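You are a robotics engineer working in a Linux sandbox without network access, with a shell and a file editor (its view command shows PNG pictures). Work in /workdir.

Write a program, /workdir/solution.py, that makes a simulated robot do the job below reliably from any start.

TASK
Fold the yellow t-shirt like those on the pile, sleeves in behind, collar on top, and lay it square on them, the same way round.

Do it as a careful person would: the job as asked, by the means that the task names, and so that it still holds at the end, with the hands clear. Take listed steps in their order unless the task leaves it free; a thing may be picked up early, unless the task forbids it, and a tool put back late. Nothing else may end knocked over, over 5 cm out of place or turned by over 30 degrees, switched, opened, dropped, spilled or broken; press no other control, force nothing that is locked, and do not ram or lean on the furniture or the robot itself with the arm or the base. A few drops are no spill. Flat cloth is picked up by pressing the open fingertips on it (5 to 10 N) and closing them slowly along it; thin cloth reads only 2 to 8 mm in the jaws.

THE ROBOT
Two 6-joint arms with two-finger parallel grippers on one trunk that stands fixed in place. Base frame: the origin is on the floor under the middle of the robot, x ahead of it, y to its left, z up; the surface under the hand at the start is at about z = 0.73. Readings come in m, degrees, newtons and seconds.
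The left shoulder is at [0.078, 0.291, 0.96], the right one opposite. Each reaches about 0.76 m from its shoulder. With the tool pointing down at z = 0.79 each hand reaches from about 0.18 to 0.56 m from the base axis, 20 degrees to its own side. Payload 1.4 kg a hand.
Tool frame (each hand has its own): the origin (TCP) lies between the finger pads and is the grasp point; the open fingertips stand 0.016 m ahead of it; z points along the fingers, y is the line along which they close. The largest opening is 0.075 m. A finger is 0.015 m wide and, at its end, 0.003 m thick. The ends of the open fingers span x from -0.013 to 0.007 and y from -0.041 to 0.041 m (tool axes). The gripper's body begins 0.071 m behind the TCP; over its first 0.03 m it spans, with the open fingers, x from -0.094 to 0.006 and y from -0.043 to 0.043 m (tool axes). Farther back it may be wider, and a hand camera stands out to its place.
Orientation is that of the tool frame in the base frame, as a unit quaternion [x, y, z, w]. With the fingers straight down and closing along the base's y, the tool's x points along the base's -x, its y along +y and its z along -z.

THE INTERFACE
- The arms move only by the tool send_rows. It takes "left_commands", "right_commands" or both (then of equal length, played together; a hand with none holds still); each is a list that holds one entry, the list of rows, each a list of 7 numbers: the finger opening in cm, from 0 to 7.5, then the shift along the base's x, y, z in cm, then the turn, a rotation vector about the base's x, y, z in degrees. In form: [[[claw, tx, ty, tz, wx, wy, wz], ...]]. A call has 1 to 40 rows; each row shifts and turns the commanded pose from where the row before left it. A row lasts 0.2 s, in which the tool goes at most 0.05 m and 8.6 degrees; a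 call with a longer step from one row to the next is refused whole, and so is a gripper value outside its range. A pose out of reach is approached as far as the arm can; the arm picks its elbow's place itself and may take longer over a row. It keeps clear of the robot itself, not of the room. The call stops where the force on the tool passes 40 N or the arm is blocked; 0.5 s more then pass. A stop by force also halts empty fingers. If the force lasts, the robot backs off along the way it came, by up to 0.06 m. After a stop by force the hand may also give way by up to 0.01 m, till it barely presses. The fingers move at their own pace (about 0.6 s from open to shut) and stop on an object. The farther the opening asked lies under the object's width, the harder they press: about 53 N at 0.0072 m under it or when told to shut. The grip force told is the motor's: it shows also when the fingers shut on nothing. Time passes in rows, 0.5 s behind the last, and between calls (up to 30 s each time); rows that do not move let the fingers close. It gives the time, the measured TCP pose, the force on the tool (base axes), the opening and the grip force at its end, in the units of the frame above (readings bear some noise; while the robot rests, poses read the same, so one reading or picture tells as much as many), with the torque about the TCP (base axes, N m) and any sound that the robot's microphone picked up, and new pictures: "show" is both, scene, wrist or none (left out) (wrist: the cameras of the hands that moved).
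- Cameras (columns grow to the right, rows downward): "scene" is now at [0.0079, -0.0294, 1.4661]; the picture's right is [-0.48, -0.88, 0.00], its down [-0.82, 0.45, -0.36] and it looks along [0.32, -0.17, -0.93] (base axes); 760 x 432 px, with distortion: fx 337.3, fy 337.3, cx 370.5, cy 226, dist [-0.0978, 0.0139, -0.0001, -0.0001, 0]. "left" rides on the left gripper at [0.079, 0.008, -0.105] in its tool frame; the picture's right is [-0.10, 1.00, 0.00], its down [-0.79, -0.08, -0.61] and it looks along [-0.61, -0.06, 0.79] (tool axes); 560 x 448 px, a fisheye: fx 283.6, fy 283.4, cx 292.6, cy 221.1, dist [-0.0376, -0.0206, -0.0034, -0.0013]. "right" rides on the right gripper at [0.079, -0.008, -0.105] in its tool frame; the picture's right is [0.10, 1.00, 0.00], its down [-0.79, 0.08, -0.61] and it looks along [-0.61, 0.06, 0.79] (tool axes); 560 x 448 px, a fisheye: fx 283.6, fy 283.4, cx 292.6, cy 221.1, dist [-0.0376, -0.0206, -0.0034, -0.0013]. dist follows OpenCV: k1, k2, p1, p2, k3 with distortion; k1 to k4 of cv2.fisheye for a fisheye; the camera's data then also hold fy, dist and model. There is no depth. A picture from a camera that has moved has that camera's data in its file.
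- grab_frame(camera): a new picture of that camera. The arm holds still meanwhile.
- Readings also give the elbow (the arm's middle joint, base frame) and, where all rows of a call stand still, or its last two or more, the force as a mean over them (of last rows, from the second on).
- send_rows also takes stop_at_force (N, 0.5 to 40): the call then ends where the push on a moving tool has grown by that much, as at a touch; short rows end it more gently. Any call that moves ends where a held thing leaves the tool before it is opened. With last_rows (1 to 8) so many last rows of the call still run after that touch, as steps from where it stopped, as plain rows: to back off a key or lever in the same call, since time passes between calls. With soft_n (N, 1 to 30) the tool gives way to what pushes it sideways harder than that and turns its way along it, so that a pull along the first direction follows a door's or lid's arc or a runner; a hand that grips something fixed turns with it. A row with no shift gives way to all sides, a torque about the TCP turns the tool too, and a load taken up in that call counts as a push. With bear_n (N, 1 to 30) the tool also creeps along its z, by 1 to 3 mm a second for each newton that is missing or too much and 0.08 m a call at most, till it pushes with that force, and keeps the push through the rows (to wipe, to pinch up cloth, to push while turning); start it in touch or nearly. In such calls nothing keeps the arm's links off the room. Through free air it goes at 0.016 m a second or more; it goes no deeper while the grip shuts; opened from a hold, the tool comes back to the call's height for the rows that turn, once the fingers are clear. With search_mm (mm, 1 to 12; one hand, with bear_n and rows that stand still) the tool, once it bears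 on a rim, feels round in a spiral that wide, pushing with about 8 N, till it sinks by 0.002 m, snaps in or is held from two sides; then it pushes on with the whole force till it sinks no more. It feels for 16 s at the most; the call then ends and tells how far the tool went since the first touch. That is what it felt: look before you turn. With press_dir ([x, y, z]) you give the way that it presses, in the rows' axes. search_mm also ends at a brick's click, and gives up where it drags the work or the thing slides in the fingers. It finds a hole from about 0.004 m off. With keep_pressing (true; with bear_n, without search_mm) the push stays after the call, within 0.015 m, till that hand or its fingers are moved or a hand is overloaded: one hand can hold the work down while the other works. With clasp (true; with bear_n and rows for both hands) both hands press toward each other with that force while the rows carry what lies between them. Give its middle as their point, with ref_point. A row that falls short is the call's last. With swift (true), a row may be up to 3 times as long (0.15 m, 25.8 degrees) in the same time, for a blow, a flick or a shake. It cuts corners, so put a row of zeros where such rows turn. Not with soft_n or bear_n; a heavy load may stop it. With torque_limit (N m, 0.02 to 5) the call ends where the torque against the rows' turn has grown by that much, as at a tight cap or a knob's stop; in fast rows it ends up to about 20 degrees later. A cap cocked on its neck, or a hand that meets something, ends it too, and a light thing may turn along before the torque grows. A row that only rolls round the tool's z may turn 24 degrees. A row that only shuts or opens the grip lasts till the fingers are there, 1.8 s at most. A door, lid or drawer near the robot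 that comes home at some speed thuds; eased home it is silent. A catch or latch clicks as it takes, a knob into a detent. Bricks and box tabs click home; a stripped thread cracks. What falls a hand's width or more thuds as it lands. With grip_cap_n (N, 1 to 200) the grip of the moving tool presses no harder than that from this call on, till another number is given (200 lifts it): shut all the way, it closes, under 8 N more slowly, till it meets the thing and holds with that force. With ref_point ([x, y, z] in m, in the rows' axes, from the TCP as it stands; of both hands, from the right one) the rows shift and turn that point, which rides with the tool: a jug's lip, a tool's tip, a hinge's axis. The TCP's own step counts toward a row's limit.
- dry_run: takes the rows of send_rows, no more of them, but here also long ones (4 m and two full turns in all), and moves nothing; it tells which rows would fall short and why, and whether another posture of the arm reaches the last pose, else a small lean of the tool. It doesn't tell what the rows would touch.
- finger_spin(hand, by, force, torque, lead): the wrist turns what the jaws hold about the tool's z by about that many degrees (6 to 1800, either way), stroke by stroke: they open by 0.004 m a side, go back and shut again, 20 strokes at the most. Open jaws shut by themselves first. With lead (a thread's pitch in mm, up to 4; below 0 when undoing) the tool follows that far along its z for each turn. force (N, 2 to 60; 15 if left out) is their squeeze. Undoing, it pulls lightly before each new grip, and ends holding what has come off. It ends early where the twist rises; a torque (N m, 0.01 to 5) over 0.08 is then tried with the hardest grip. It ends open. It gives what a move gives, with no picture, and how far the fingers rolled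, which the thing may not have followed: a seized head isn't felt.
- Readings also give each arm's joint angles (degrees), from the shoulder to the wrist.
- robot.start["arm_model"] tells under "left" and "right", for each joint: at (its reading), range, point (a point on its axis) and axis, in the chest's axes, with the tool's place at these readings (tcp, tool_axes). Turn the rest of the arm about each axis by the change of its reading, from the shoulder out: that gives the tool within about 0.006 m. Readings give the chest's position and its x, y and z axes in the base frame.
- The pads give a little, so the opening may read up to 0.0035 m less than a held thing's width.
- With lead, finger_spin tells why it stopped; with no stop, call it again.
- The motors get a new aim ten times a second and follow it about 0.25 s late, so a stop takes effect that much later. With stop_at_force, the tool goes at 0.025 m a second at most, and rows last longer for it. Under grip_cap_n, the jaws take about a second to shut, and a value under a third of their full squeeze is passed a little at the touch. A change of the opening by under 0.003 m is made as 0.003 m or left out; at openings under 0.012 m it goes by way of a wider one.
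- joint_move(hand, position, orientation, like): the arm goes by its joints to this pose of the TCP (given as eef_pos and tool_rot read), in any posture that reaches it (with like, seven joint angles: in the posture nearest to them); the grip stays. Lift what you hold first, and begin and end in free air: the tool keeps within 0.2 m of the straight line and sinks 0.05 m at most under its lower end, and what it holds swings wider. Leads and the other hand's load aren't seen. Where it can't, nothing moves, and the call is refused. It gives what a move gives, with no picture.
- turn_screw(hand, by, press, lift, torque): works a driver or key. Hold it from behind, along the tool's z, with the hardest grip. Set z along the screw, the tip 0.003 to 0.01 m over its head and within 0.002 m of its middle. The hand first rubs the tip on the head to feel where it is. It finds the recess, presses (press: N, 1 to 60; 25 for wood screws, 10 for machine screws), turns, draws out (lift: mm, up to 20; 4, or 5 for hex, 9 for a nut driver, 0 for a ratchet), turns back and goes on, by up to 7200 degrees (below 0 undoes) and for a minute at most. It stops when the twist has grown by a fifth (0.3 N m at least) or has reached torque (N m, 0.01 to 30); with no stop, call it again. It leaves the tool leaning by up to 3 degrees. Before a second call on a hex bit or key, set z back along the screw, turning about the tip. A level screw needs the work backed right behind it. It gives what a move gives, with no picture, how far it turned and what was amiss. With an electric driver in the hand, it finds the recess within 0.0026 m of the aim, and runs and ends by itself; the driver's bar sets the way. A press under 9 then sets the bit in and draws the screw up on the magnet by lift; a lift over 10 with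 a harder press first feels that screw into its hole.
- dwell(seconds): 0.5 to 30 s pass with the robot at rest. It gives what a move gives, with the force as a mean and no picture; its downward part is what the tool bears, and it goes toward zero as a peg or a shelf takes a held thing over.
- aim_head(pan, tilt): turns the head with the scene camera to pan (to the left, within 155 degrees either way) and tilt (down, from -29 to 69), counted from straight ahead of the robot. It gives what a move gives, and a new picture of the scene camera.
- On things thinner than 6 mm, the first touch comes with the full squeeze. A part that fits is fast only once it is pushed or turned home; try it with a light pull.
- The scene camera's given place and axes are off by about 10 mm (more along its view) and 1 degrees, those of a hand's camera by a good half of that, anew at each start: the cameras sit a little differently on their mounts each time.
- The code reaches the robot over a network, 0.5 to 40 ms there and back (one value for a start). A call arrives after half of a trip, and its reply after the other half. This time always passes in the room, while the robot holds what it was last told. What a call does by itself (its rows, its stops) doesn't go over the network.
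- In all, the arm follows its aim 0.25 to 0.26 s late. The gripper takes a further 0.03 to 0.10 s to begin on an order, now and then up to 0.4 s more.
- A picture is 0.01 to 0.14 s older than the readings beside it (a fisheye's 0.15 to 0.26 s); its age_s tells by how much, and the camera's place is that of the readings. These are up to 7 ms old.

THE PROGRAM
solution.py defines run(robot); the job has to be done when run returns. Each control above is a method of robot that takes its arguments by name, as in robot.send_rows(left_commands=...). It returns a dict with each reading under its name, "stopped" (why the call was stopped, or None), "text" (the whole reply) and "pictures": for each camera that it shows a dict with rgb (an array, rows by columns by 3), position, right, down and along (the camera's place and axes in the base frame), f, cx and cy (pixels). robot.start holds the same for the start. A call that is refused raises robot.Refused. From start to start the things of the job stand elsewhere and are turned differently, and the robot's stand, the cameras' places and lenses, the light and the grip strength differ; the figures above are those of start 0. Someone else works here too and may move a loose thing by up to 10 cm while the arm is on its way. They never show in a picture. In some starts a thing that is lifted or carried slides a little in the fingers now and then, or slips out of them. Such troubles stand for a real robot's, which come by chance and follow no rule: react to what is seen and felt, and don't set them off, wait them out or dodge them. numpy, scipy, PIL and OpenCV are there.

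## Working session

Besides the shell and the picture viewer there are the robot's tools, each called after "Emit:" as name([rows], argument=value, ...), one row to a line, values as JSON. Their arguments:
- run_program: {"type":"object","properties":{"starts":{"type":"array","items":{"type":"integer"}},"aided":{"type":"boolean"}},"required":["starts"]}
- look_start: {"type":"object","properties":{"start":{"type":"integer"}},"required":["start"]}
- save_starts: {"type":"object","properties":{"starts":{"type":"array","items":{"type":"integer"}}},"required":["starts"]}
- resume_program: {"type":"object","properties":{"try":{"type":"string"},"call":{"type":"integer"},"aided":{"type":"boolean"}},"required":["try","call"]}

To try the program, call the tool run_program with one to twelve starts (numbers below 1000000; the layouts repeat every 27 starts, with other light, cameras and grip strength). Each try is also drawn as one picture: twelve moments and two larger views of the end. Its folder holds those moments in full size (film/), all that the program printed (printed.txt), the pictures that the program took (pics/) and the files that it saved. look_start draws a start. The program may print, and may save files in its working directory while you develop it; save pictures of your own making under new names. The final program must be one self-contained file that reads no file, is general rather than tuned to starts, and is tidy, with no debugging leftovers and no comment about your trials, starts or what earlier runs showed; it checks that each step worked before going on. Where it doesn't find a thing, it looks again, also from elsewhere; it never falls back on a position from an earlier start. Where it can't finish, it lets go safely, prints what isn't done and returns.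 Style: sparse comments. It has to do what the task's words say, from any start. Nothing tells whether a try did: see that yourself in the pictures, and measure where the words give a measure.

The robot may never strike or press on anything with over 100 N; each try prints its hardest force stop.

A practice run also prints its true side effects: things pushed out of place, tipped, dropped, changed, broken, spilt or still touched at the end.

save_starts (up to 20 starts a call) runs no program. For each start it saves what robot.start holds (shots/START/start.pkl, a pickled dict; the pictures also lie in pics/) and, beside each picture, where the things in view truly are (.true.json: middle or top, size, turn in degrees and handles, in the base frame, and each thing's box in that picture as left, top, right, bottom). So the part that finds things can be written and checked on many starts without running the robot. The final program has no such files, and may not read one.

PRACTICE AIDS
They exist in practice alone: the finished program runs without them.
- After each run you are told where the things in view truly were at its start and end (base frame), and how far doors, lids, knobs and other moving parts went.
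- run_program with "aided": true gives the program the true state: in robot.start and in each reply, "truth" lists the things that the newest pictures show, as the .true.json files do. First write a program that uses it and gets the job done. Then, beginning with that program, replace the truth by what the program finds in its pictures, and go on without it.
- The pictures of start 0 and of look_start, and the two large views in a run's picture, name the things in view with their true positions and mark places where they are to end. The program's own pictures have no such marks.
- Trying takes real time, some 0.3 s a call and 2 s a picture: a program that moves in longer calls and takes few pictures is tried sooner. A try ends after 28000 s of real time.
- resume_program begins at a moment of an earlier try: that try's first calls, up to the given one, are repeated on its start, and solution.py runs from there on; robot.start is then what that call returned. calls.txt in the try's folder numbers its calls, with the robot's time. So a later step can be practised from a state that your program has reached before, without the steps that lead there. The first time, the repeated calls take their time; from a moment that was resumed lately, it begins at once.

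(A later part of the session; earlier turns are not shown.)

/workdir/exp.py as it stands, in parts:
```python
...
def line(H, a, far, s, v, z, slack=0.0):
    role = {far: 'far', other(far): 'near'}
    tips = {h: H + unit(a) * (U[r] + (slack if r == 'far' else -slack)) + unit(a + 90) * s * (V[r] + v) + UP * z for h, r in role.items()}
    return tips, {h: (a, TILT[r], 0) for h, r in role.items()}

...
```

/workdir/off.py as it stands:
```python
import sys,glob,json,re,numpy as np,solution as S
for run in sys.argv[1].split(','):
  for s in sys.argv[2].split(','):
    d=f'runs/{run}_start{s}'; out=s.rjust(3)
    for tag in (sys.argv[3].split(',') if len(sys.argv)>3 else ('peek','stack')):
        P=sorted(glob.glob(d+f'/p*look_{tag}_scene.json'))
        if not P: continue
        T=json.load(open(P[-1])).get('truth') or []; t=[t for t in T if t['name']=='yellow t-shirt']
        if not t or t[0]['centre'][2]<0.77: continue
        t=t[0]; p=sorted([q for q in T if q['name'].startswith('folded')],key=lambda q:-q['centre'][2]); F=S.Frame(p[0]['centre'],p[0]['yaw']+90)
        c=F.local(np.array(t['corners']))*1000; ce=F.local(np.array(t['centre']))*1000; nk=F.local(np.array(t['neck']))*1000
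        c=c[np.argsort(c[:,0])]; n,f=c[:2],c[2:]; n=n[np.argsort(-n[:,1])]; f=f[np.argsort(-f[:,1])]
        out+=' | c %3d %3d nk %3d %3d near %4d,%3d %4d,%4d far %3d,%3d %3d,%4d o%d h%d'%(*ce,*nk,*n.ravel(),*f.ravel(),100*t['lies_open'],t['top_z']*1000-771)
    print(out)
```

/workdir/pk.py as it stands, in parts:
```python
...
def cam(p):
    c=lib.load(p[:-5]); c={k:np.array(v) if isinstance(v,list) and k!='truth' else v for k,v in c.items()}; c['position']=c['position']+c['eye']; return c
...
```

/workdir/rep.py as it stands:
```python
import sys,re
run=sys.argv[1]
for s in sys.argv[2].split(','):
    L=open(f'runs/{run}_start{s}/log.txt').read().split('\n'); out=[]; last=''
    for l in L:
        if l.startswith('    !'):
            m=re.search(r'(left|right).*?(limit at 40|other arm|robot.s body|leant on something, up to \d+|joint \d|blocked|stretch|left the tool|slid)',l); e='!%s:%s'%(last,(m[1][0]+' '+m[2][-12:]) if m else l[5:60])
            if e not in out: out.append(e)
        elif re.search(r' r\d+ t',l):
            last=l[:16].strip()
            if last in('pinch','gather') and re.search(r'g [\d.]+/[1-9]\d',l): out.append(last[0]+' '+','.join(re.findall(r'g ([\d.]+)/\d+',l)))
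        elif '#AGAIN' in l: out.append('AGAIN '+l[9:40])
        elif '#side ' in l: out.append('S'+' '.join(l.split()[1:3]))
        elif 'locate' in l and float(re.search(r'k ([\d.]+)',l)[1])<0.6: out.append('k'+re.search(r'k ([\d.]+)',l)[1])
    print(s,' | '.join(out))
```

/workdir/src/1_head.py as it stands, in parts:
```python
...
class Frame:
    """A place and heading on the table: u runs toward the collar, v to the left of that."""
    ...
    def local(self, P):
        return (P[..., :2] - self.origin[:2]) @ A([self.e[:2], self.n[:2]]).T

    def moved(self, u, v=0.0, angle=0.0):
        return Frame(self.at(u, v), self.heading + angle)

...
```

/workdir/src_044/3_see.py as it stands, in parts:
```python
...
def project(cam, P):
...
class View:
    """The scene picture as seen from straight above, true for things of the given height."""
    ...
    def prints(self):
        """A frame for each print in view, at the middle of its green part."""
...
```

```bash
cd /workdir && S=112,125,108,113,119,124,126,128,129,130,131,118; python3 off.py 046 $S stack; python3 rep.py 046 $S; python3 pp.py 046 $S look_fold_half_scene,inspect_left; cut -c1-200 runs/046_start118/log.txt | head -90
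```

```text
112 | c  -8   0 nk  89   8 near  -92, 80  -85, -84 far  62, 99  85, -96 o30 h39
125 | c   0  16 nk 100  12 near  -86, 94  -79, -64 far  82,106  88, -72 o28 h41
108 | c -16  -9 nk  87 -29 near -104, 67 -109, -77 far  53, 92  99, -80 o30 h36
113 | c  -7  -2 nk  94 -22 near  -98, 69  -74, -95 far  72, 92  81, -97 o28 h38
119 | c  -8   3 nk  92   3 near  -94, 73  -78, -79 far  76, 95  87, -88 o28 h37
124 | c  -6   0 nk  92  -2 near  -88, 78  -99, -78 far  76,100  78, -96 o28 h42
126 | c  -5   1 nk  93 -18 near -102, 63  -77, -84 far  68, 94 112, -64 o28 h37
128 | c  -8   4 nk  92  -5 near  -91, 85  -91, -67 far  82, 88  75, -99 o30 h37
129 | c  -9  -3 nk  88 -12 near  -86, 86  -99, -81 far  69, 99  77,-104 o31 h34
130 | c -12   3 nk  90   6 near  -88, 90 -106, -66 far  74,100  66, -95 o30 h41
131 | c  -9  -1 nk  90  -8 near  -91, 72  -95, -78 far  76, 83  83, -93 o27 h37
118
112 S1 right | p 4.9 | p 3.2 | S-1 left | p 3.0 | p 3.6 | p 11.8,10.7 | g 8.8,7.9
125 S-1 left | p 2.8 | p 4.0 | S1 right | p 2.8 | p 7.4,6.8 | g 8.0,6.8
108 S1 right | S-1 left | p 1.8 | p 3.9 | p 6.3,6.9 | g 7.8,8.1
113 S1 right | p 3.8 | S-1 left | p 2.8 | p 2.6 | p 7.0,6.7 | g 8.6,7.3
119 S1 right | p 3.6 | p 4.1 | S-1 left | p 3.9 | p 6.9,7.8 | g 7.4,7.7
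124 S1 right | p 2.9 | p 4.1 | S-1 left | p 3.6 | p 6.5,6.8 | g 7.6,8.1
126 S1 right | p 3.9 | S-1 left | p 3.1 | p 6.6,5.1 | g 6.6,7.4
128 S1 right | p 4.3 | S-1 left | p 3.5 | p 7.0,8.6 | g 7.4,7.4
129 S1 right | p 3.9 | S-1 left | p 3.1 | p 7.3,7.0 | g 7.8,8.1
130 S1 right | p 2.7 | p 4.4 | S-1 left | p 2.9 | p 3.1 | p 7.0,6.1 | g 7.8,7.5
131 S1 right | p 4.1 | S-1 left | p 2.7 | p 6.8,7.1 | g 7.1,7.8
118 S1 right | AGAIN the cloth is not where it was s | S1 right | AGAIN the cloth is not where it was s | S1 right | S-1 left | AGAIN the cloth is not where it was s | S-1 left | AGAIN the cloth is not where it was s | S-1 left | p 4.8 | p 1.7 | p 1.7 | p 0.0 | AGAIN the fingers do not take the clo | S-1 left | k0.59 | p 7.4 | p 1.7 | p 0.0 | p 0.0 | AGAIN the fingers do not take the clo
variant {}
look_work        r10 t3.2 | l 0.359 0.331 1.080 (0 49 0) e[-1,1,0] Fz 2 g 74.9/0 | r 0.361 -0.330 1.080 (0 49 0) e[1,0,0] Fz 2 g 74.9/0
  #truth corners [[0.202,-0.166],[0.506,-0.253],[0.517,0.208],[0.209,0.135]] own [[0.209,0.135],[0.202,-0.166],[0.506,-0.253],[0.517,0.208]] neck [0.591,-0.024] top 0.739 pile [([0.394, 0.407], -6.0),
calibrate        r22 t7.1 | l 0.325 0.079 0.792 (-2 0 0) e[2,2,2] Fz -0 g 49.0/0 | r 0.319 -0.116 0.791 (-2 1 0) e[2,-2,1] Fz 0 g 49.0/0
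calibrate        r28 t8.6 | l 0.364 0.069 0.767 (-2 0 0) e[1,-1,2] Fz 1 g 49.0/0 | r 0.359 -0.108 0.768 (-2 1 0) e[2,2,3] Fz 1 g 49.0/0
  #lens l[-0.007,0.004,0.005] r[0.009,0.001,-0.002]
   locate l change [-13,-3] d [-13,-3,2] rot [-6,-2,-2] k 0.87 n 91
   locate r change [30,-18] d [30,-18,-1] rot [-2,0,1] k 0.84 n 74
  #side 1 right [0.24,-0.016,0.73] -2.020 [0.225,0.0,0.73] 0.000 n0.028 f0.330 0.008
fold_side        r37 t11.4 | l 0.285 0.065 0.755 (-1 -7 4) e[2,1,-3] Fz -1 g 46.1/0 | r 0.518 -0.086 0.822 (-1 32 2) e[-3,1,2] Fz 1 g 38.9/0
   locate l change [46,-3] d [34,-7,2] rot [-5,-2,-1] k 1.00 n 166
  #AGAIN the cloth is not where it was seen
let_go           r42 t14.2 | l 0.289 0.156 0.849 (-1 -7 3) e[1,-4,-4] Fz -1 g 46.1/0 | r 0.502 -0.184 0.911 (-1 32 1) e[-1,3,1] Fz -0 g 38.9/0
look_retreat     r49 t16.3 | l 0.371 0.335 1.073 (0 48 4) e[-2,2,-5] Fz -0 g 46.1/0 | r 0.332 -0.310 1.084 (0 49 1) e[3,3,3] Fz 1 g 38.9/0
  #truth corners [[0.202,-0.166],[0.506,-0.253],[0.517,0.208],[0.209,0.135]] own [[0.209,0.135],[0.202,-0.166],[0.506,-0.253],[0.517,0.208]] neck [0.591,-0.024] top 0.739 pile [([0.394, 0.407], -6.0),
  #side 1 right [0.24,-0.016,0.73] -2.031 [0.225,0.0,0.73] 0.000 n0.028 f0.330 0.008
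fold_side        r56 t19.5 | l 0.281 0.069 0.765 (-1 -7 0) e[-2,6,6] Fz 0 g 46.1/0 | r 0.519 -0.086 0.827 (-1 33 0) e[-2,1,7] Fz -0 g 38.9/0
   locate l change [45,2] d [33,-2,2] rot [-6,-2,-1] k 1.00 n 167
  #AGAIN the cloth is not where it was seen
let_go           r60 t22.2 | l 0.289 0.158 0.849 (-1 -7 0) e[1,-5,-4] Fz -0 g 46.1/0 | r 0.504 -0.184 0.911 (-1 32 0) e[1,3,0] Fz 1 g 38.9/0
look_retreat     r66 t24.5 | l 0.371 0.333 1.071 (0 48 0) e[-1,-1,-7] Fz -2 g 46.1/0 | r 0.333 -0.312 1.080 (0 49 0) e[4,1,-1] Fz -1 g 38.9/0
  #truth corners [[0.202,-0.166],[0.506,-0.253],[0.517,0.208],[0.209,0.135]] own [[0.209,0.135],[0.202,-0.166],[0.506,-0.253],[0.517,0.208]] neck [0.591,-0.024] top 0.739 pile [([0.394, 0.407], -6.0),
  #side 1 right [0.24,-0.016,0.73] -2.038 [0.225,0.0,0.73] 0.000 n0.028 f0.330 0.008
fold_side        r75 t27.9 | l 0.286 0.065 0.765 (-1 -7 0) e[3,2,6] Fz 0 g 46.1/0 | r 0.521 -0.090 0.825 (-1 33 0) e[0,-3,4] Fz 0 g 38.9/0
   locate l change [44,-1] d [32,-4,1] rot [-5,-2,-1] k 1.00 n 182
fold_side        r77 t29.1 | l 0.288 0.063 0.753 (-1 -7 0) e[4,0,7] Fz 0 g 46.1/0
pinch            r88 t30.4 | l 0.287 0.063 0.734 (-1 -7 0) e[4,0,2] Fz 8 g 45.8/0
pinch            r256 t38.2 | l 0.287 0.065 0.733 (-1 -7 0) e[4,2,-1] Fz 7 g 4.3/9
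fold_side        r324 t40.6 | l 0.285 0.064 0.747 (-2 -1 -45) e[1,0,-1] Fz -1 g 4.1/7 | r 0.510 0.044 0.787 (-1 34 0) e[-1,1,6] Fz 0 g 38.9/0
   locate r change [7,-13] d [38,-31,-3] rot [-5,3,2] k 0.98 n 261
fold_side        r353 t42.3 | l 0.280 0.065 0.745 (0 -4 -43) e[-3,1,-3] Fz -1 g 4.1/7 | r 0.535 0.072 0.760 (-1 37 3) e[-1,-4,8] Fz 0 g 38.9/0
pinch            r378 t43.6 | r 0.535 0.074 0.746 (-1 37 4) e[-1,-2,9] Fz 9 g 38.9/0
pinch            r414 t45.7 | r 0.535 0.075 0.746 (-1 37 4) e[-1,-1,-1] Fz 8 g 4.1/8
lift             r471 t49.4 | l 0.263 -0.100 0.886 (0 2 -41) e[0,3,-2] Fz -1 g 4.1/8 | r 0.515 -0.080 0.890 (0 32 3) e[-5,0,-10] Fz -1 g 3.8/7
fold_side        r538 t53.3 | l 0.265 0.078 0.744 (0 -2 -56) e[2,-1,-2] Fz 2 g 4.1/7 | r 0.519 0.101 0.763 (2 36 5) e[-1,-2,5] Fz 1 g 3.8/8
let_go           r558 t56.1 | l 0.263 0.216 0.822 (0 -4 -17) e[-2,-1,-2] Fz -2 g 30.0/0 | r 0.496 0.007 0.838 (1 36 4) e[-3,0,-7] Fz -1 g 29.5/0
look_fold_side   r564 t58.8 | l 0.369 0.331 1.071 (0 48 0) e[-3,-2,-9] Fz -3 g 30.0/0 | r 0.322 -0.297 1.090 (0 49 4) e[-1,3,-3] Fz -2 g 29.5/0
  #truth corners [[0.199,-0.144],[0.51,-0.206],[0.561,0.1],[0.193,0.074]] own [[0.195,0.032],[0.199,-0.144],[0.51,-0.206],[0.47,-0.026]] neck [0.571,0.028] top 0.756 pile [([0.394, 0.407], -6.0), ([0.
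  #beyond 0.000
  #side -1 left [0.223,0.007,0.73] 2.538 [0.224,-0.008,0.73] 2.538 n0.047 f0.339 0
fold_side        r572 t62.2 | l 0.557 0.101 0.823 (1 32 0) e[0,1,2] Fz 0 g 38.9/0 | r 0.238 -0.046 0.772 (3 -6 0) e[2,1,0] Fz 0 g 46.3/0
   locate r change [6,-4] d [43,-34,0] rot [0,1,1] k 1.00 n 90
fold_side        r575 t63.7 | r 0.230 -0.041 0.748 (3 -19 0) e[1,3,1] Fz 1 g 46.3/0
pinch            r590 t65.2 | r 0.227 -0.043 0.734 (4 -20 0) e[-1,0,1] Fz 5 g 46.3/0
pinch            r630 t67.6 | r 0.228 -0.041 0.733 (3 -20 0) e[-1,2,-2] Fz 7 g 4.3/7
fold_side        r673 t70.0 | l 0.547 -0.030 0.786 (1 42 0) e[0,0,5] Fz -0 g 38.9/0 | r 0.231 -0.041 0.750 (4 -17 42) e[2,2,2] Fz 2 g 4.1/6
   locate l change [42,5] d [30,2,7] rot [-2,-5,-1] k 0.95 n 110
  #AGAIN the cloth is not where it was seen
let_go           r701 t73.0 | l 0.523 0.069 0.863 (1 42 0) e[0,-1,-3] Fz 0 g 38.9/0 | r 0.236 -0.164 0.830 (3 -18 13) e[-5,2,-2] Fz -2 g 30.0/0
look_retreat     r707 t75.5 | l 0.375 0.334 1.074 (0 49 0) e[3,1,-6] Fz -1 g 38.9/0 | r 0.312 -0.291 1.075 (0 48 0) e[-4,6,-6] Fz -1 g 30.0/0
  #truth corners [[0.198,-0.138],[0.505,-0.205],[0.553,0.103],[0.195,0.065]] own [[0.191,0.02],[0.198,-0.138],[0.505,-0.205],[0.469,-0.027]] neck [0.568,0.029] top 0.756 pile [([0.394, 0.407], -6.0), 
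  #side -1 left [0.222,0.013,0.73] 1.543 [0.223,-0.002,0.73] 1.543 n0.056 f0.341 0
fold_side        r716 t78.9 | l 0.555 0.103 0.824 (0 32 0) e[-2,2,4] Fz -1 g 38.9/0 | r 0.237 -0.037 0.761 (2 -9 0) e[1,0,1] Fz 1 g 46.1/0
   locate r change [-1,2] d [44,-31,0] rot [0,1,0] k 1.00 n 93
fold_side        r717 t80.1 | r 0.234 -0.038 0.749 (2 -15 0) e[-3,2,1] Fz 0 g 46.1/0
pinch            r733 t81.5 | r 0.233 -0.041 0.735 (2 -16 0) e[-3,-1,1] Fz 8 g 46.1/0
pinch            r769 t83.9 | r 0.235 -0.040 0.734 (2 -17 0) e[-2,0,-1] Fz 7 g 4.3/7
fold_side        r813 t86.4 | l 0.546 -0.031 0.787 (0 40 0) e[-1,-2,6] Fz 2 g 38.9/0 | r 0.239 -0.037 0.750 (2 -15 39) e[2,3,1] Fz 1 g 3.8/6
   locate l change [42,0] d [30,-3,7] rot [-2,-4,0] k 0.91 n 104
  #AGAIN the cloth is not where it was seen
let_go           r847 t89.5 | l 0.524 0.071 0.861 (1 40 0) e[0,0,-5] Fz -1 g 38.9/0 | r 0.242 -0.160 0.833 (2 -16 12) e[-5,2,-2] Fz -2 g 29.8/0
look_retreat     r852 t92.0 | l 0.369 0.333 1.075 (0 49 0) e[-3,-1,-5] Fz -1 g 38.9/0 | r 0.314 -0.294 1.074 (0 48 0) e[-2,5,-7] Fz -0 g 29.8/0
  #truth corners [[0.195,-0.125],[0.495,-0.204],[0.548,0.102],[0.19,0.056]] own [[0.188,0.01],[0.195,-0.125],[0.495,-0.204],[0.468,-0.029]] neck [0.564,0.028] top 0.758 pile [([0.394, 0.407], -6.0), (
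  #side -1 left [0.22,0.024,0.73] -0.136 [0.22,0.009,0.73] -0.136 n0.061 f0.345 0
fold_side        r860 t95.2 | l 0.555 0.102 0.823 (0 32 0) e[-2,1,3] Fz -0 g 38.9/0 | r 0.240 -0.031 0.766 (1 -9 0) e[4,0,5] Fz 1 g 44.9/0
   locate r change [-4,-3] d [40,-34,0] rot [0,1,-2] k 0.91 n 91
fold_side        r862 t96.6 | r 0.238 -0.027 0.753 (1 -15 0) e[0,1,5] Fz 1 g 44.9/0
pinch            r876 t98.0 | r 0.236 -0.029 0.735 (1 -16 0) e[-1,-1,1] Fz 6 g 44.6/0
pinch            r916 t100.3 | r 0.236 -0.026 0.734 (1 -16 0) e[-2,2,-2] Fz 7 g 4.8/11
fold_side        r947 t102.7 | l 0.546 -0.027 0.786 (0 41 0) e[-1,2,6] Fz -0 g 38.9/0 | r 0.238 -0.026 0.750 (1 -15 40) e[0,2,1] Fz 1 g 4.3/10
   locate l change [43,4] d [31,1,8] rot [-2,-4,0] k 0.83 n 101
fold_side        r968 t104.4 | l 0.577 -0.051 0.758 (0 41 0) e[0,-2,10] Fz 1 g 38.9/0 | r 0.236 -0.026 0.751 (1 -15 40) e[-2,2,2] Fz 0 g 4.3/10
pinch            r984 t105.7 | l 0.570 -0.046 0.729 (0 39 1) e[-7,2,-5] Fz 8 g 38.9/0
pinch            r1015 t108.3 | l 0.575 -0.045 0.729 (0 39 1) e[-2,3,-1] Fz 9 g 1.7/54
pinch            r1033 t109.9 | l 0.576 -0.048 0.733 (0 39 0) e[-1,1,-8] Fz -3 g 51.6/0
pinch            r1048 t111.2 | l 0.574 -0.047 0.729 (0 39 0) e[-3,1,0] Fz 9 g 51.6/0
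pinch            r1081 t114.2 | l 0.577 -0.043 0.728 (0 40 2) e[0,6,-1] Fz 10 g 1.7/51
pinch            r1095 t115.8 | l 0.576 -0.050 0.732 (0 39 0) e[-1,-2,-9] Fz -2 g 63.6/0
pinch            r1109 t117.3 | l 0.575 -0.049 0.728 (0 39 1) e[-2,-1,-1] Fz 12 g 63.6/0
pinch            r1143 t120.4 | l 0.579 -0.042 0.728 (0 41 1) e[2,6,-1] Fz 13 g 0.0/37
pinch            r1162 t122.0 | l 0.576 -0.049 0.732 (0 40 0) e[-2,-1,-9] Fz -0 g 74.9/0
  #AGAIN the fingers do not take the cloth
let_go           r1183 t124.5 | l 0.548 0.048 0.822 (0 39 0) e[-2,-4,-6] Fz -0 g 74.9/0 | r 0.245 -0.146 0.831 (1 -16 12) e[-3,3,-4] Fz -1 g 30.5/0
look_retreat     r1189 t127.2 | l 0.373 0.331 1.072 (0 49 0) e[0,-3,-3] Fz -3 g 74.9/0 | r 0.315 -0.291 1.073 (0 48 0) e[-3,5,-8] Fz -1 g 30.5/0
  #truth corners [[0.195,-0.111],[0.497,-0.187],[0.551,0.097],[0.184,0.049]] own [[0.186,0.001],[0.195,-0.111],[0.497,-0.187],[0.469,-0.028]] neck [0.565,0.023] top 0.757 pile [([0.394, 0.407], -6.0),
  #side -1 left [0.22,0.041,0.73] -0.032 [0.22,0.026,0.73] -0.032 n0.058 f0.345 0
fold_side        r1200 t131.2 | l 0.555 0.120 0.822 (0 32 0) e[-2,2,8] Fz 0 g 40.3/0 | r 0.238 -0.011 0.763 (1 -9 0) e[2,0,2] Fz -0 g 46.3/0
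   locate r change [-2,6] d [40,-28,-1] rot [-1,1,-1] k 0.59 n 133
fold_side        r1206 t132.3 | r 0.238 -0.014 0.751 (1 -15 0) e[1,3,3] Fz 2 g 46.3/0
pinch            r1217 t133.7 | r 0.238 -0.015 0.736 (1 -15 0) e[1,2,2] Fz 6 g 46.3/0
```

View /workdir/v/a.png

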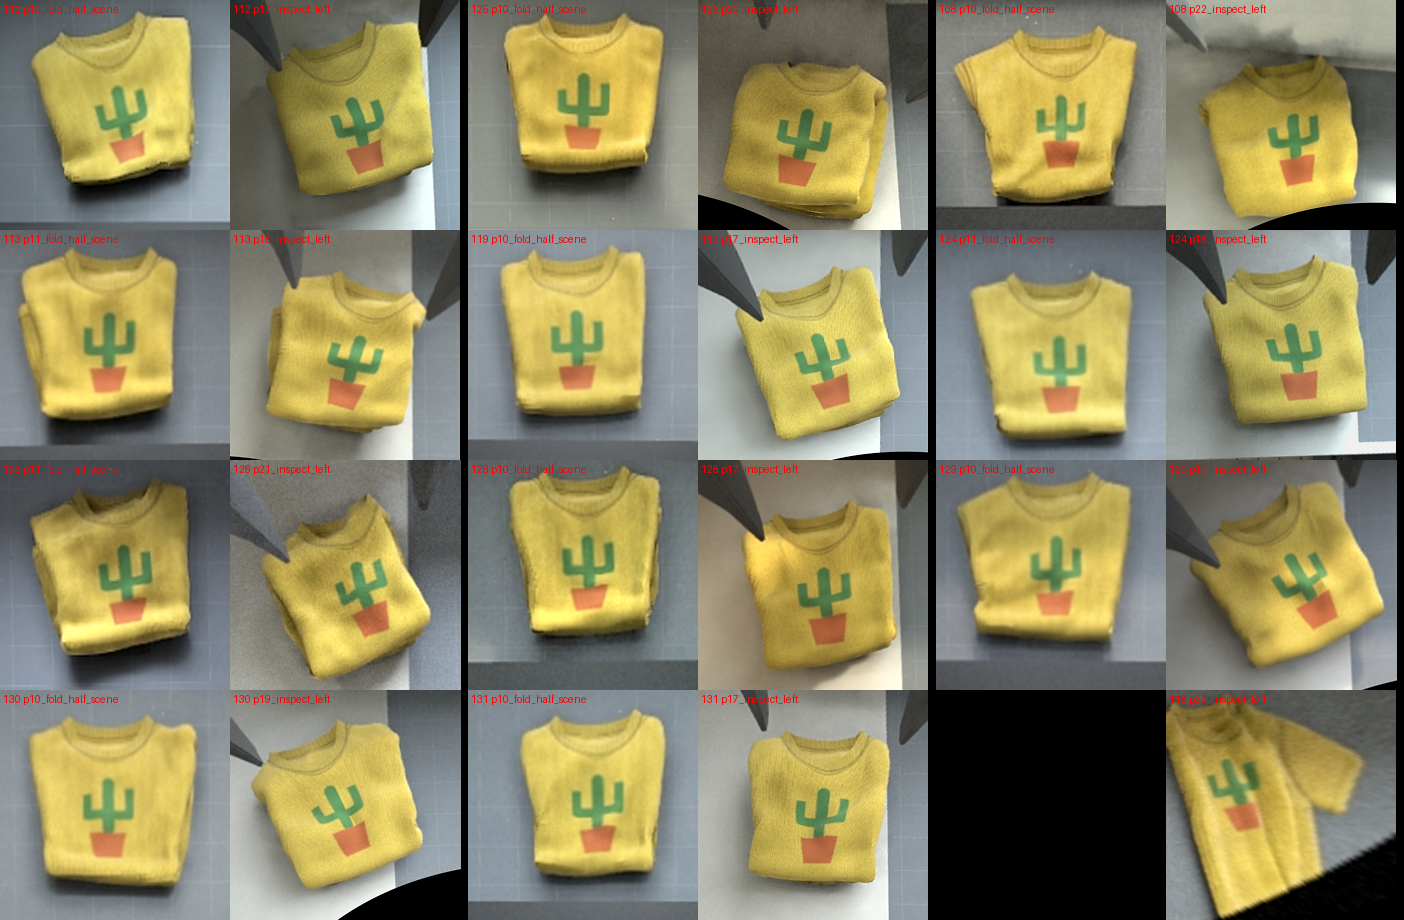

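```bash
cd /workdir && python3 - <<'E'
from PIL import Image
import glob
P=sorted(glob.glob('runs/046_start118/p0[2-4]_*left.png'))+sorted(glob.glob('runs/046_start118/p0[2-4]_*right.png'))
W=Image.new('RGB',(560*3,448*2))
for i,p in enumerate(P): W.paste(Image.open(p),(560*(i%3),448*(i//3)))
W.resize((1260,672)).save('v/b.png')
E
cat > sf.py <<'E'
import sys,glob,json,numpy as np,solution as S,lib,cv2
from PIL import Image,ImageDraw
from pk import cam
def norm(a):
    a=a.astype(float); return np.clip((a/np.percentile(a,98))**0.9*235,0,255).astype('u1')
K=sys.argv[1].split(','); res=0.0013; w,h=270,340; cols=2
W=Image.new('RGB',(cols*(3*w+10),((len(K)+cols-1)//cols)*h))
for i,k in enumerate(K):
    r,s=k.split('_'); d=f'runs/{int(r):03d}_start{s}'
    P=sorted(glob.glob(d+'/p*look_fold_side_scene.json'))[-2:]+sorted(glob.glob(d+'/p*look_fold_half_scene.json'))[-1:]
    for j,p in enumerate(P):
        q=cam(p); t=[t for t in q['truth'] if t['name']=='yellow t-shirt'][0]
        m=min(S.View(q,0.008).prints(),key=S.Frame(t['centre'],0).distance); F=m.moved(-S.PRINT)
        U,V=np.meshgrid(0.43-res*np.arange(h),w*res/2-res*np.arange(w),indexing='ij')
        X=F.origin+U[...,None]*F.e+V[...,None]*F.n+[0,0,0.008]; px=S.project(q,X).astype('f4')
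        im=Image.fromarray(norm(cv2.remap(q['rgb'],px[...,0],px[...,1],cv2.INTER_CUBIC))); D=ImageDraw.Draw(im)
        for n,(u,v) in enumerate(F.local(np.array(t['own_corners']))):
            x,y=(w*res/2-v)/res,(0.43-u)/res; D.ellipse([x-2,y-2,x+2,y+2],fill=['red','blue','cyan','magenta'][n])
        for v in (-0.09,0,0.09): D.line([(w*res/2-v)/res,0,(w*res/2-v)/res,h],fill=(255,255,255))
        D.text((3,3),k,fill='red'); W.paste(im,(i%cols*(3*w+10)+j*w,i//cols*h))
W.save('v/a.png')
E
python3 sf.py 46_108,44_108,46_129,46_126,46_113,46_112; grep -v truth runs/046_start108/log.txt | cut -c1-190 | sed -n 1,62p
```

```text
variant {}
look_work        r8 t3.1 | l 0.358 0.332 1.080 (0 49 0) e[-2,2,0] Fz 1 g 75.0/0 | r 0.362 -0.331 1.079 (0 49 0) e[2,-1,-1] Fz 1 g 75.0/0
calibrate        r19 t7.3 | l 0.280 0.083 0.790 (-2 0 0) e[-4,8,0] Fz -0 g 49.2/0 | r 0.274 -0.122 0.791 (-2 0 0) e[-3,-6,1] Fz -0 g 49.2/0
  #lens l[-0.0,0.003,0.008] r[-0.001,-0.004,0.003]
   locate l change [-11,-10] d [-11,-10,1] rot [-4,-3,5] k 1.00 n 149
   locate r change [-7,-17] d [-7,-17,0] rot [0,0,-1] k 1.00 n 98
  #side 1 right [0.2,-0.018,0.73] -2.237 [0.177,0.0,0.73] 0.000 n0.036 f0.330 0.016
fold_side        r27 t10.1 | l 0.254 0.065 0.761 (-3 -7 3) e[2,2,2] Fz 0 g 46.2/0 | r 0.515 -0.085 0.819 (1 34 0) e[-7,2,-1] Fz 0 g 40.2/0
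   locate l change [2,-7] d [-11,-12,1] rot [-4,-3,6] k 1.00 n 162
fold_side        r29 t11.3 | l 0.247 0.069 0.749 (-3 -11 3) e[-2,1,2] Fz 0 g 46.2/0
pinch            r42 t12.7 | l 0.247 0.068 0.739 (-3 -11 3) e[-2,0,6] Fz 11 g 45.9/0
pinch            r151 t20.0 | l 0.248 0.067 0.738 (-3 -11 2) e[-1,-2,0] Fz 7 g 3.9/9
fold_side        r202 t22.4 | l 0.252 0.066 0.756 (-4 -8 -36) e[3,-2,3] Fz 1 g 3.6/7 | r 0.512 0.042 0.785 (1 38 0) e[0,-1,5] Fz -0 g 40.2/0
   locate r change [4,-1] d [-5,-22,-2] rot [-2,1,0] k 1.00 n 275
fold_side        r232 t23.8 | l 0.252 0.066 0.756 (-4 -8 -36) e[3,-2,3] Fz 1 g 3.6/8 | r 0.537 0.067 0.757 (0 38 1) e[-1,2,8] Fz 1 g 40.2/0
pinch            r260 t25.2 | r 0.535 0.066 0.740 (0 37 1) e[-3,1,4] Fz 8 g 39.9/0
pinch            r304 t27.3 | r 0.536 0.067 0.739 (1 38 1) e[-2,3,0] Fz 9 g 3.9/8
lift             r369 t31.3 | l 0.223 -0.092 0.893 (-1 -7 -37) e[2,4,1] Fz -2 g 3.6/8 | r 0.512 -0.084 0.889 (2 31 1) e[-2,4,-5] Fz -0 g 3.6/7
fold_side        r433 t35.2 | l 0.224 0.082 0.749 (-1 -21 -38) e[3,-6,-1] Fz 0 g 3.6/8 | r 0.514 0.092 0.753 (5 31 5) e[0,-3,3] Fz 1 g 3.6/7
let_go           r458 t37.6 | l 0.230 0.214 0.831 (-1 -22 -9) e[-5,-2,-4] Fz -2 g 29.7/0 | r 0.492 0.001 0.831 (5 31 2) e[-2,2,-9] Fz -1 g 30.3/0
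look_fold_side   r465 t40.3 | l 0.368 0.341 1.077 (0 48 3) e[-2,0,-8] Fz -2 g 29.7/0 | r 0.366 -0.307 1.081 (0 49 1) e[1,1,-5] Fz -0 g 30.3/0
  #beyond 0.000
  #side -1 left [0.181,0.016,0.73] -0.185 [0.181,0.001,0.73] -0.185 n0.050 f0.336 0
fold_side        r473 t43.7 | l 0.507 0.103 0.827 (0 31 0) e[0,3,2] Fz -1 g 38.7/0 | r 0.236 -0.053 0.771 (1 -7 0) e[0,-5,5] Fz 1 g 44.4/0
   locate r change [7,-5] d [2,-27,0] rot [0,-1,0] k 1.00 n 91
fold_side        r475 t45.1 | r 0.229 -0.041 0.752 (1 -19 0) e[0,0,4] Fz 2 g 44.4/0
pinch            r490 t47.0 | r 0.229 -0.042 0.738 (1 -20 0) e[0,-1,4] Fz 7 g 47.1/0
pinch            r530 t49.8 | r 0.230 -0.038 0.737 (1 -20 0) e[1,2,-1] Fz 8 g 1.8/53
pinch            r551 t51.3 | r 0.227 -0.042 0.745 (1 -20 0) e[-2,-1,-5] Fz -1 g 57.9/0
pinch            r568 t52.6 | r 0.232 -0.038 0.738 (1 -19 0) e[3,3,0] Fz 7 g 57.9/0
pinch            r613 t55.6 | r 0.232 -0.034 0.736 (0 -19 1) e[3,7,-2] Fz 8 g 3.9/11
fold_side        r656 t58.1 | l 0.497 -0.027 0.789 (0 28 0) e[1,2,4] Fz 0 g 38.7/0 | r 0.231 -0.040 0.753 (1 -18 46) e[2,1,1] Fz -1 g 3.6/10
   locate l change [6,10] d [-3,-1,6] rot [-8,-4,5] k 0.87 n 231
fold_side        r682 t60.1 | l 0.517 -0.059 0.744 (0 32 6) e[-3,2,0] Fz 1 g 38.7/0 | r 0.230 -0.040 0.752 (2 -17 48) e[1,0,0] Fz 0 g 3.6/10
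pinch            r697 t61.5 | l 0.519 -0.061 0.728 (0 33 5) e[-1,-1,-2] Fz 6 g 38.7/0
pinch            r730 t63.6 | l 0.521 -0.061 0.728 (0 33 6) e[1,-1,0] Fz 10 g 3.6/7
lift             r797 t67.6 | l 0.522 0.085 0.864 (0 31 6) e[-1,-3,-8] Fz -0 g 3.6/7 | r 0.228 0.105 0.881 (1 -7 40) e[0,-2,-1] Fz -0 g 3.6/10
fold_side        r848 t71.3 | l 0.526 -0.069 0.742 (-1 38 4) e[4,6,3] Fz 1 g 3.6/8 | r 0.228 -0.052 0.752 (2 -18 47) e[1,4,2] Fz 0 g 3.6/10
let_go           r864 t73.9 | l 0.493 0.012 0.822 (-1 38 5) e[1,-4,-5] Fz -1 g 29.7/0 | r 0.235 -0.187 0.829 (2 -18 14) e[-4,0,-3] Fz -1 g 29.7/0
look_fold_side   r869 t76.6 | l 0.364 0.328 1.070 (0 49 6) e[1,-2,-4] Fz -3 g 29.7/0 | r 0.357 -0.294 1.075 (0 48 0) e[-1,6,-9] Fz -1 g 29.7/0
  #beyond 0.000
  #strip [0.36,-0.002,0.73] -1.122 [[0.075,-0.081],[0.076,-0.076],[0.078,-0.074],[0.08,-0.082],[0.085,-0.085]]
fold_half        r877 t80.5 | l 0.362 0.065 0.755 (-90 29 -1) e[-3,11,-4] Fz 0 g 68.1/0 | r 0.352 -0.033 0.766 (88 29 0) e[-3,-9,-3] Fz 1 g 67.5/0
   locate l change [8,-14] d [5,-14,8] rot [-3,0,3] k 0.83 n 206
   locate r change [3,17] d [5,-13,3] rot [-4,1,0] k 0.91 n 256
pinch            r893 t82.7 | l 0.361 0.065 0.729 (-91 30 0) e[3,4,0] Fz 7 g 67.8/0 | r 0.359 -0.031 0.740 (88 32 0) e[4,5,8] Fz 15 g 67.5/0
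pinch            r940 t86.1 | l 0.353 0.061 0.728 (-91 31 -1) e[-6,0,-1] Fz 8 g 6.3/13 | r 0.361 -0.030 0.741 (88 32 -1) e[6,6,2] Fz 7 g 6.9/22
  #half 0.150 0.067 0.129
lift             r992 t89.8 | l 0.507 0.062 0.878 (-90 27 3) e[-2,4,3] Fz -2 g 4.8/53 | r 0.504 -0.043 0.888 (88 28 -3) e[-1,-4,2] Fz -1 g 6.9/21
fold_half        r1053 t94.1 | l 0.233 0.061 0.751 (-91 31 -1) e[3,-2,6] Fz 2 g 4.5/53 | r 0.233 -0.030 0.760 (89 31 3) e[7,3,4] Fz 1 g 6.9/21
let_go           r1074 t96.3 | l 0.228 0.181 0.834 (-91 30 0) e[5,-1,-1] Fz 0 g 30.3/0 | r 0.224 -0.148 0.846 (90 30 0) e[3,4,0] Fz -0 g 30.0/0
look_fold_half   r1080 t99.2 | l 0.354 0.334 1.068 (0 48 0) e[-3,-3,-7] Fz -3 g 30.3/0 | r 0.357 -0.310 1.083 (1 50 0) e[0,1,-3] Fz -4 g 30.0/0
  #length 0.219
  #effort (np.float64(1453.6156360966258), 0, 0)
  #effort (np.float64(588.470227507734), np.float64(0.03), np.float64(10.0))
  #pile [0.468,0.354,0.73] 15.745 (np.float64(-0.03), np.float64(-10.0))
push_pile        r1096 t107.8 | l 0.431 0.485 0.790 (105 1 -6) e[2,0,5] Fz 2 g 75.0/0
   locate l change [6,20] d [10,13,0] rot [0,-1,2] k 0.97 n 91
push_pile        r1101 t111.7 | l 0.448 0.437 0.871 (96 -1 0) e[-2,-3,-9] Fz -2 g 75.0/0
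look_push_pile   r1108 t115.0 | l 0.351 0.320 1.078 (1 49 0) e[2,3,-2] Fz -2 g 75.0/0 | r 0.363 -0.306 1.082 (0 49 0) e[-2,1,-4] Fz -2 g 30.0/0
  #effort (np.float64(624.4966486074161), 0, 0)
  #effort (np.float64(527.2226679302174), np.float64(0.03), np.float64(10.0))
```

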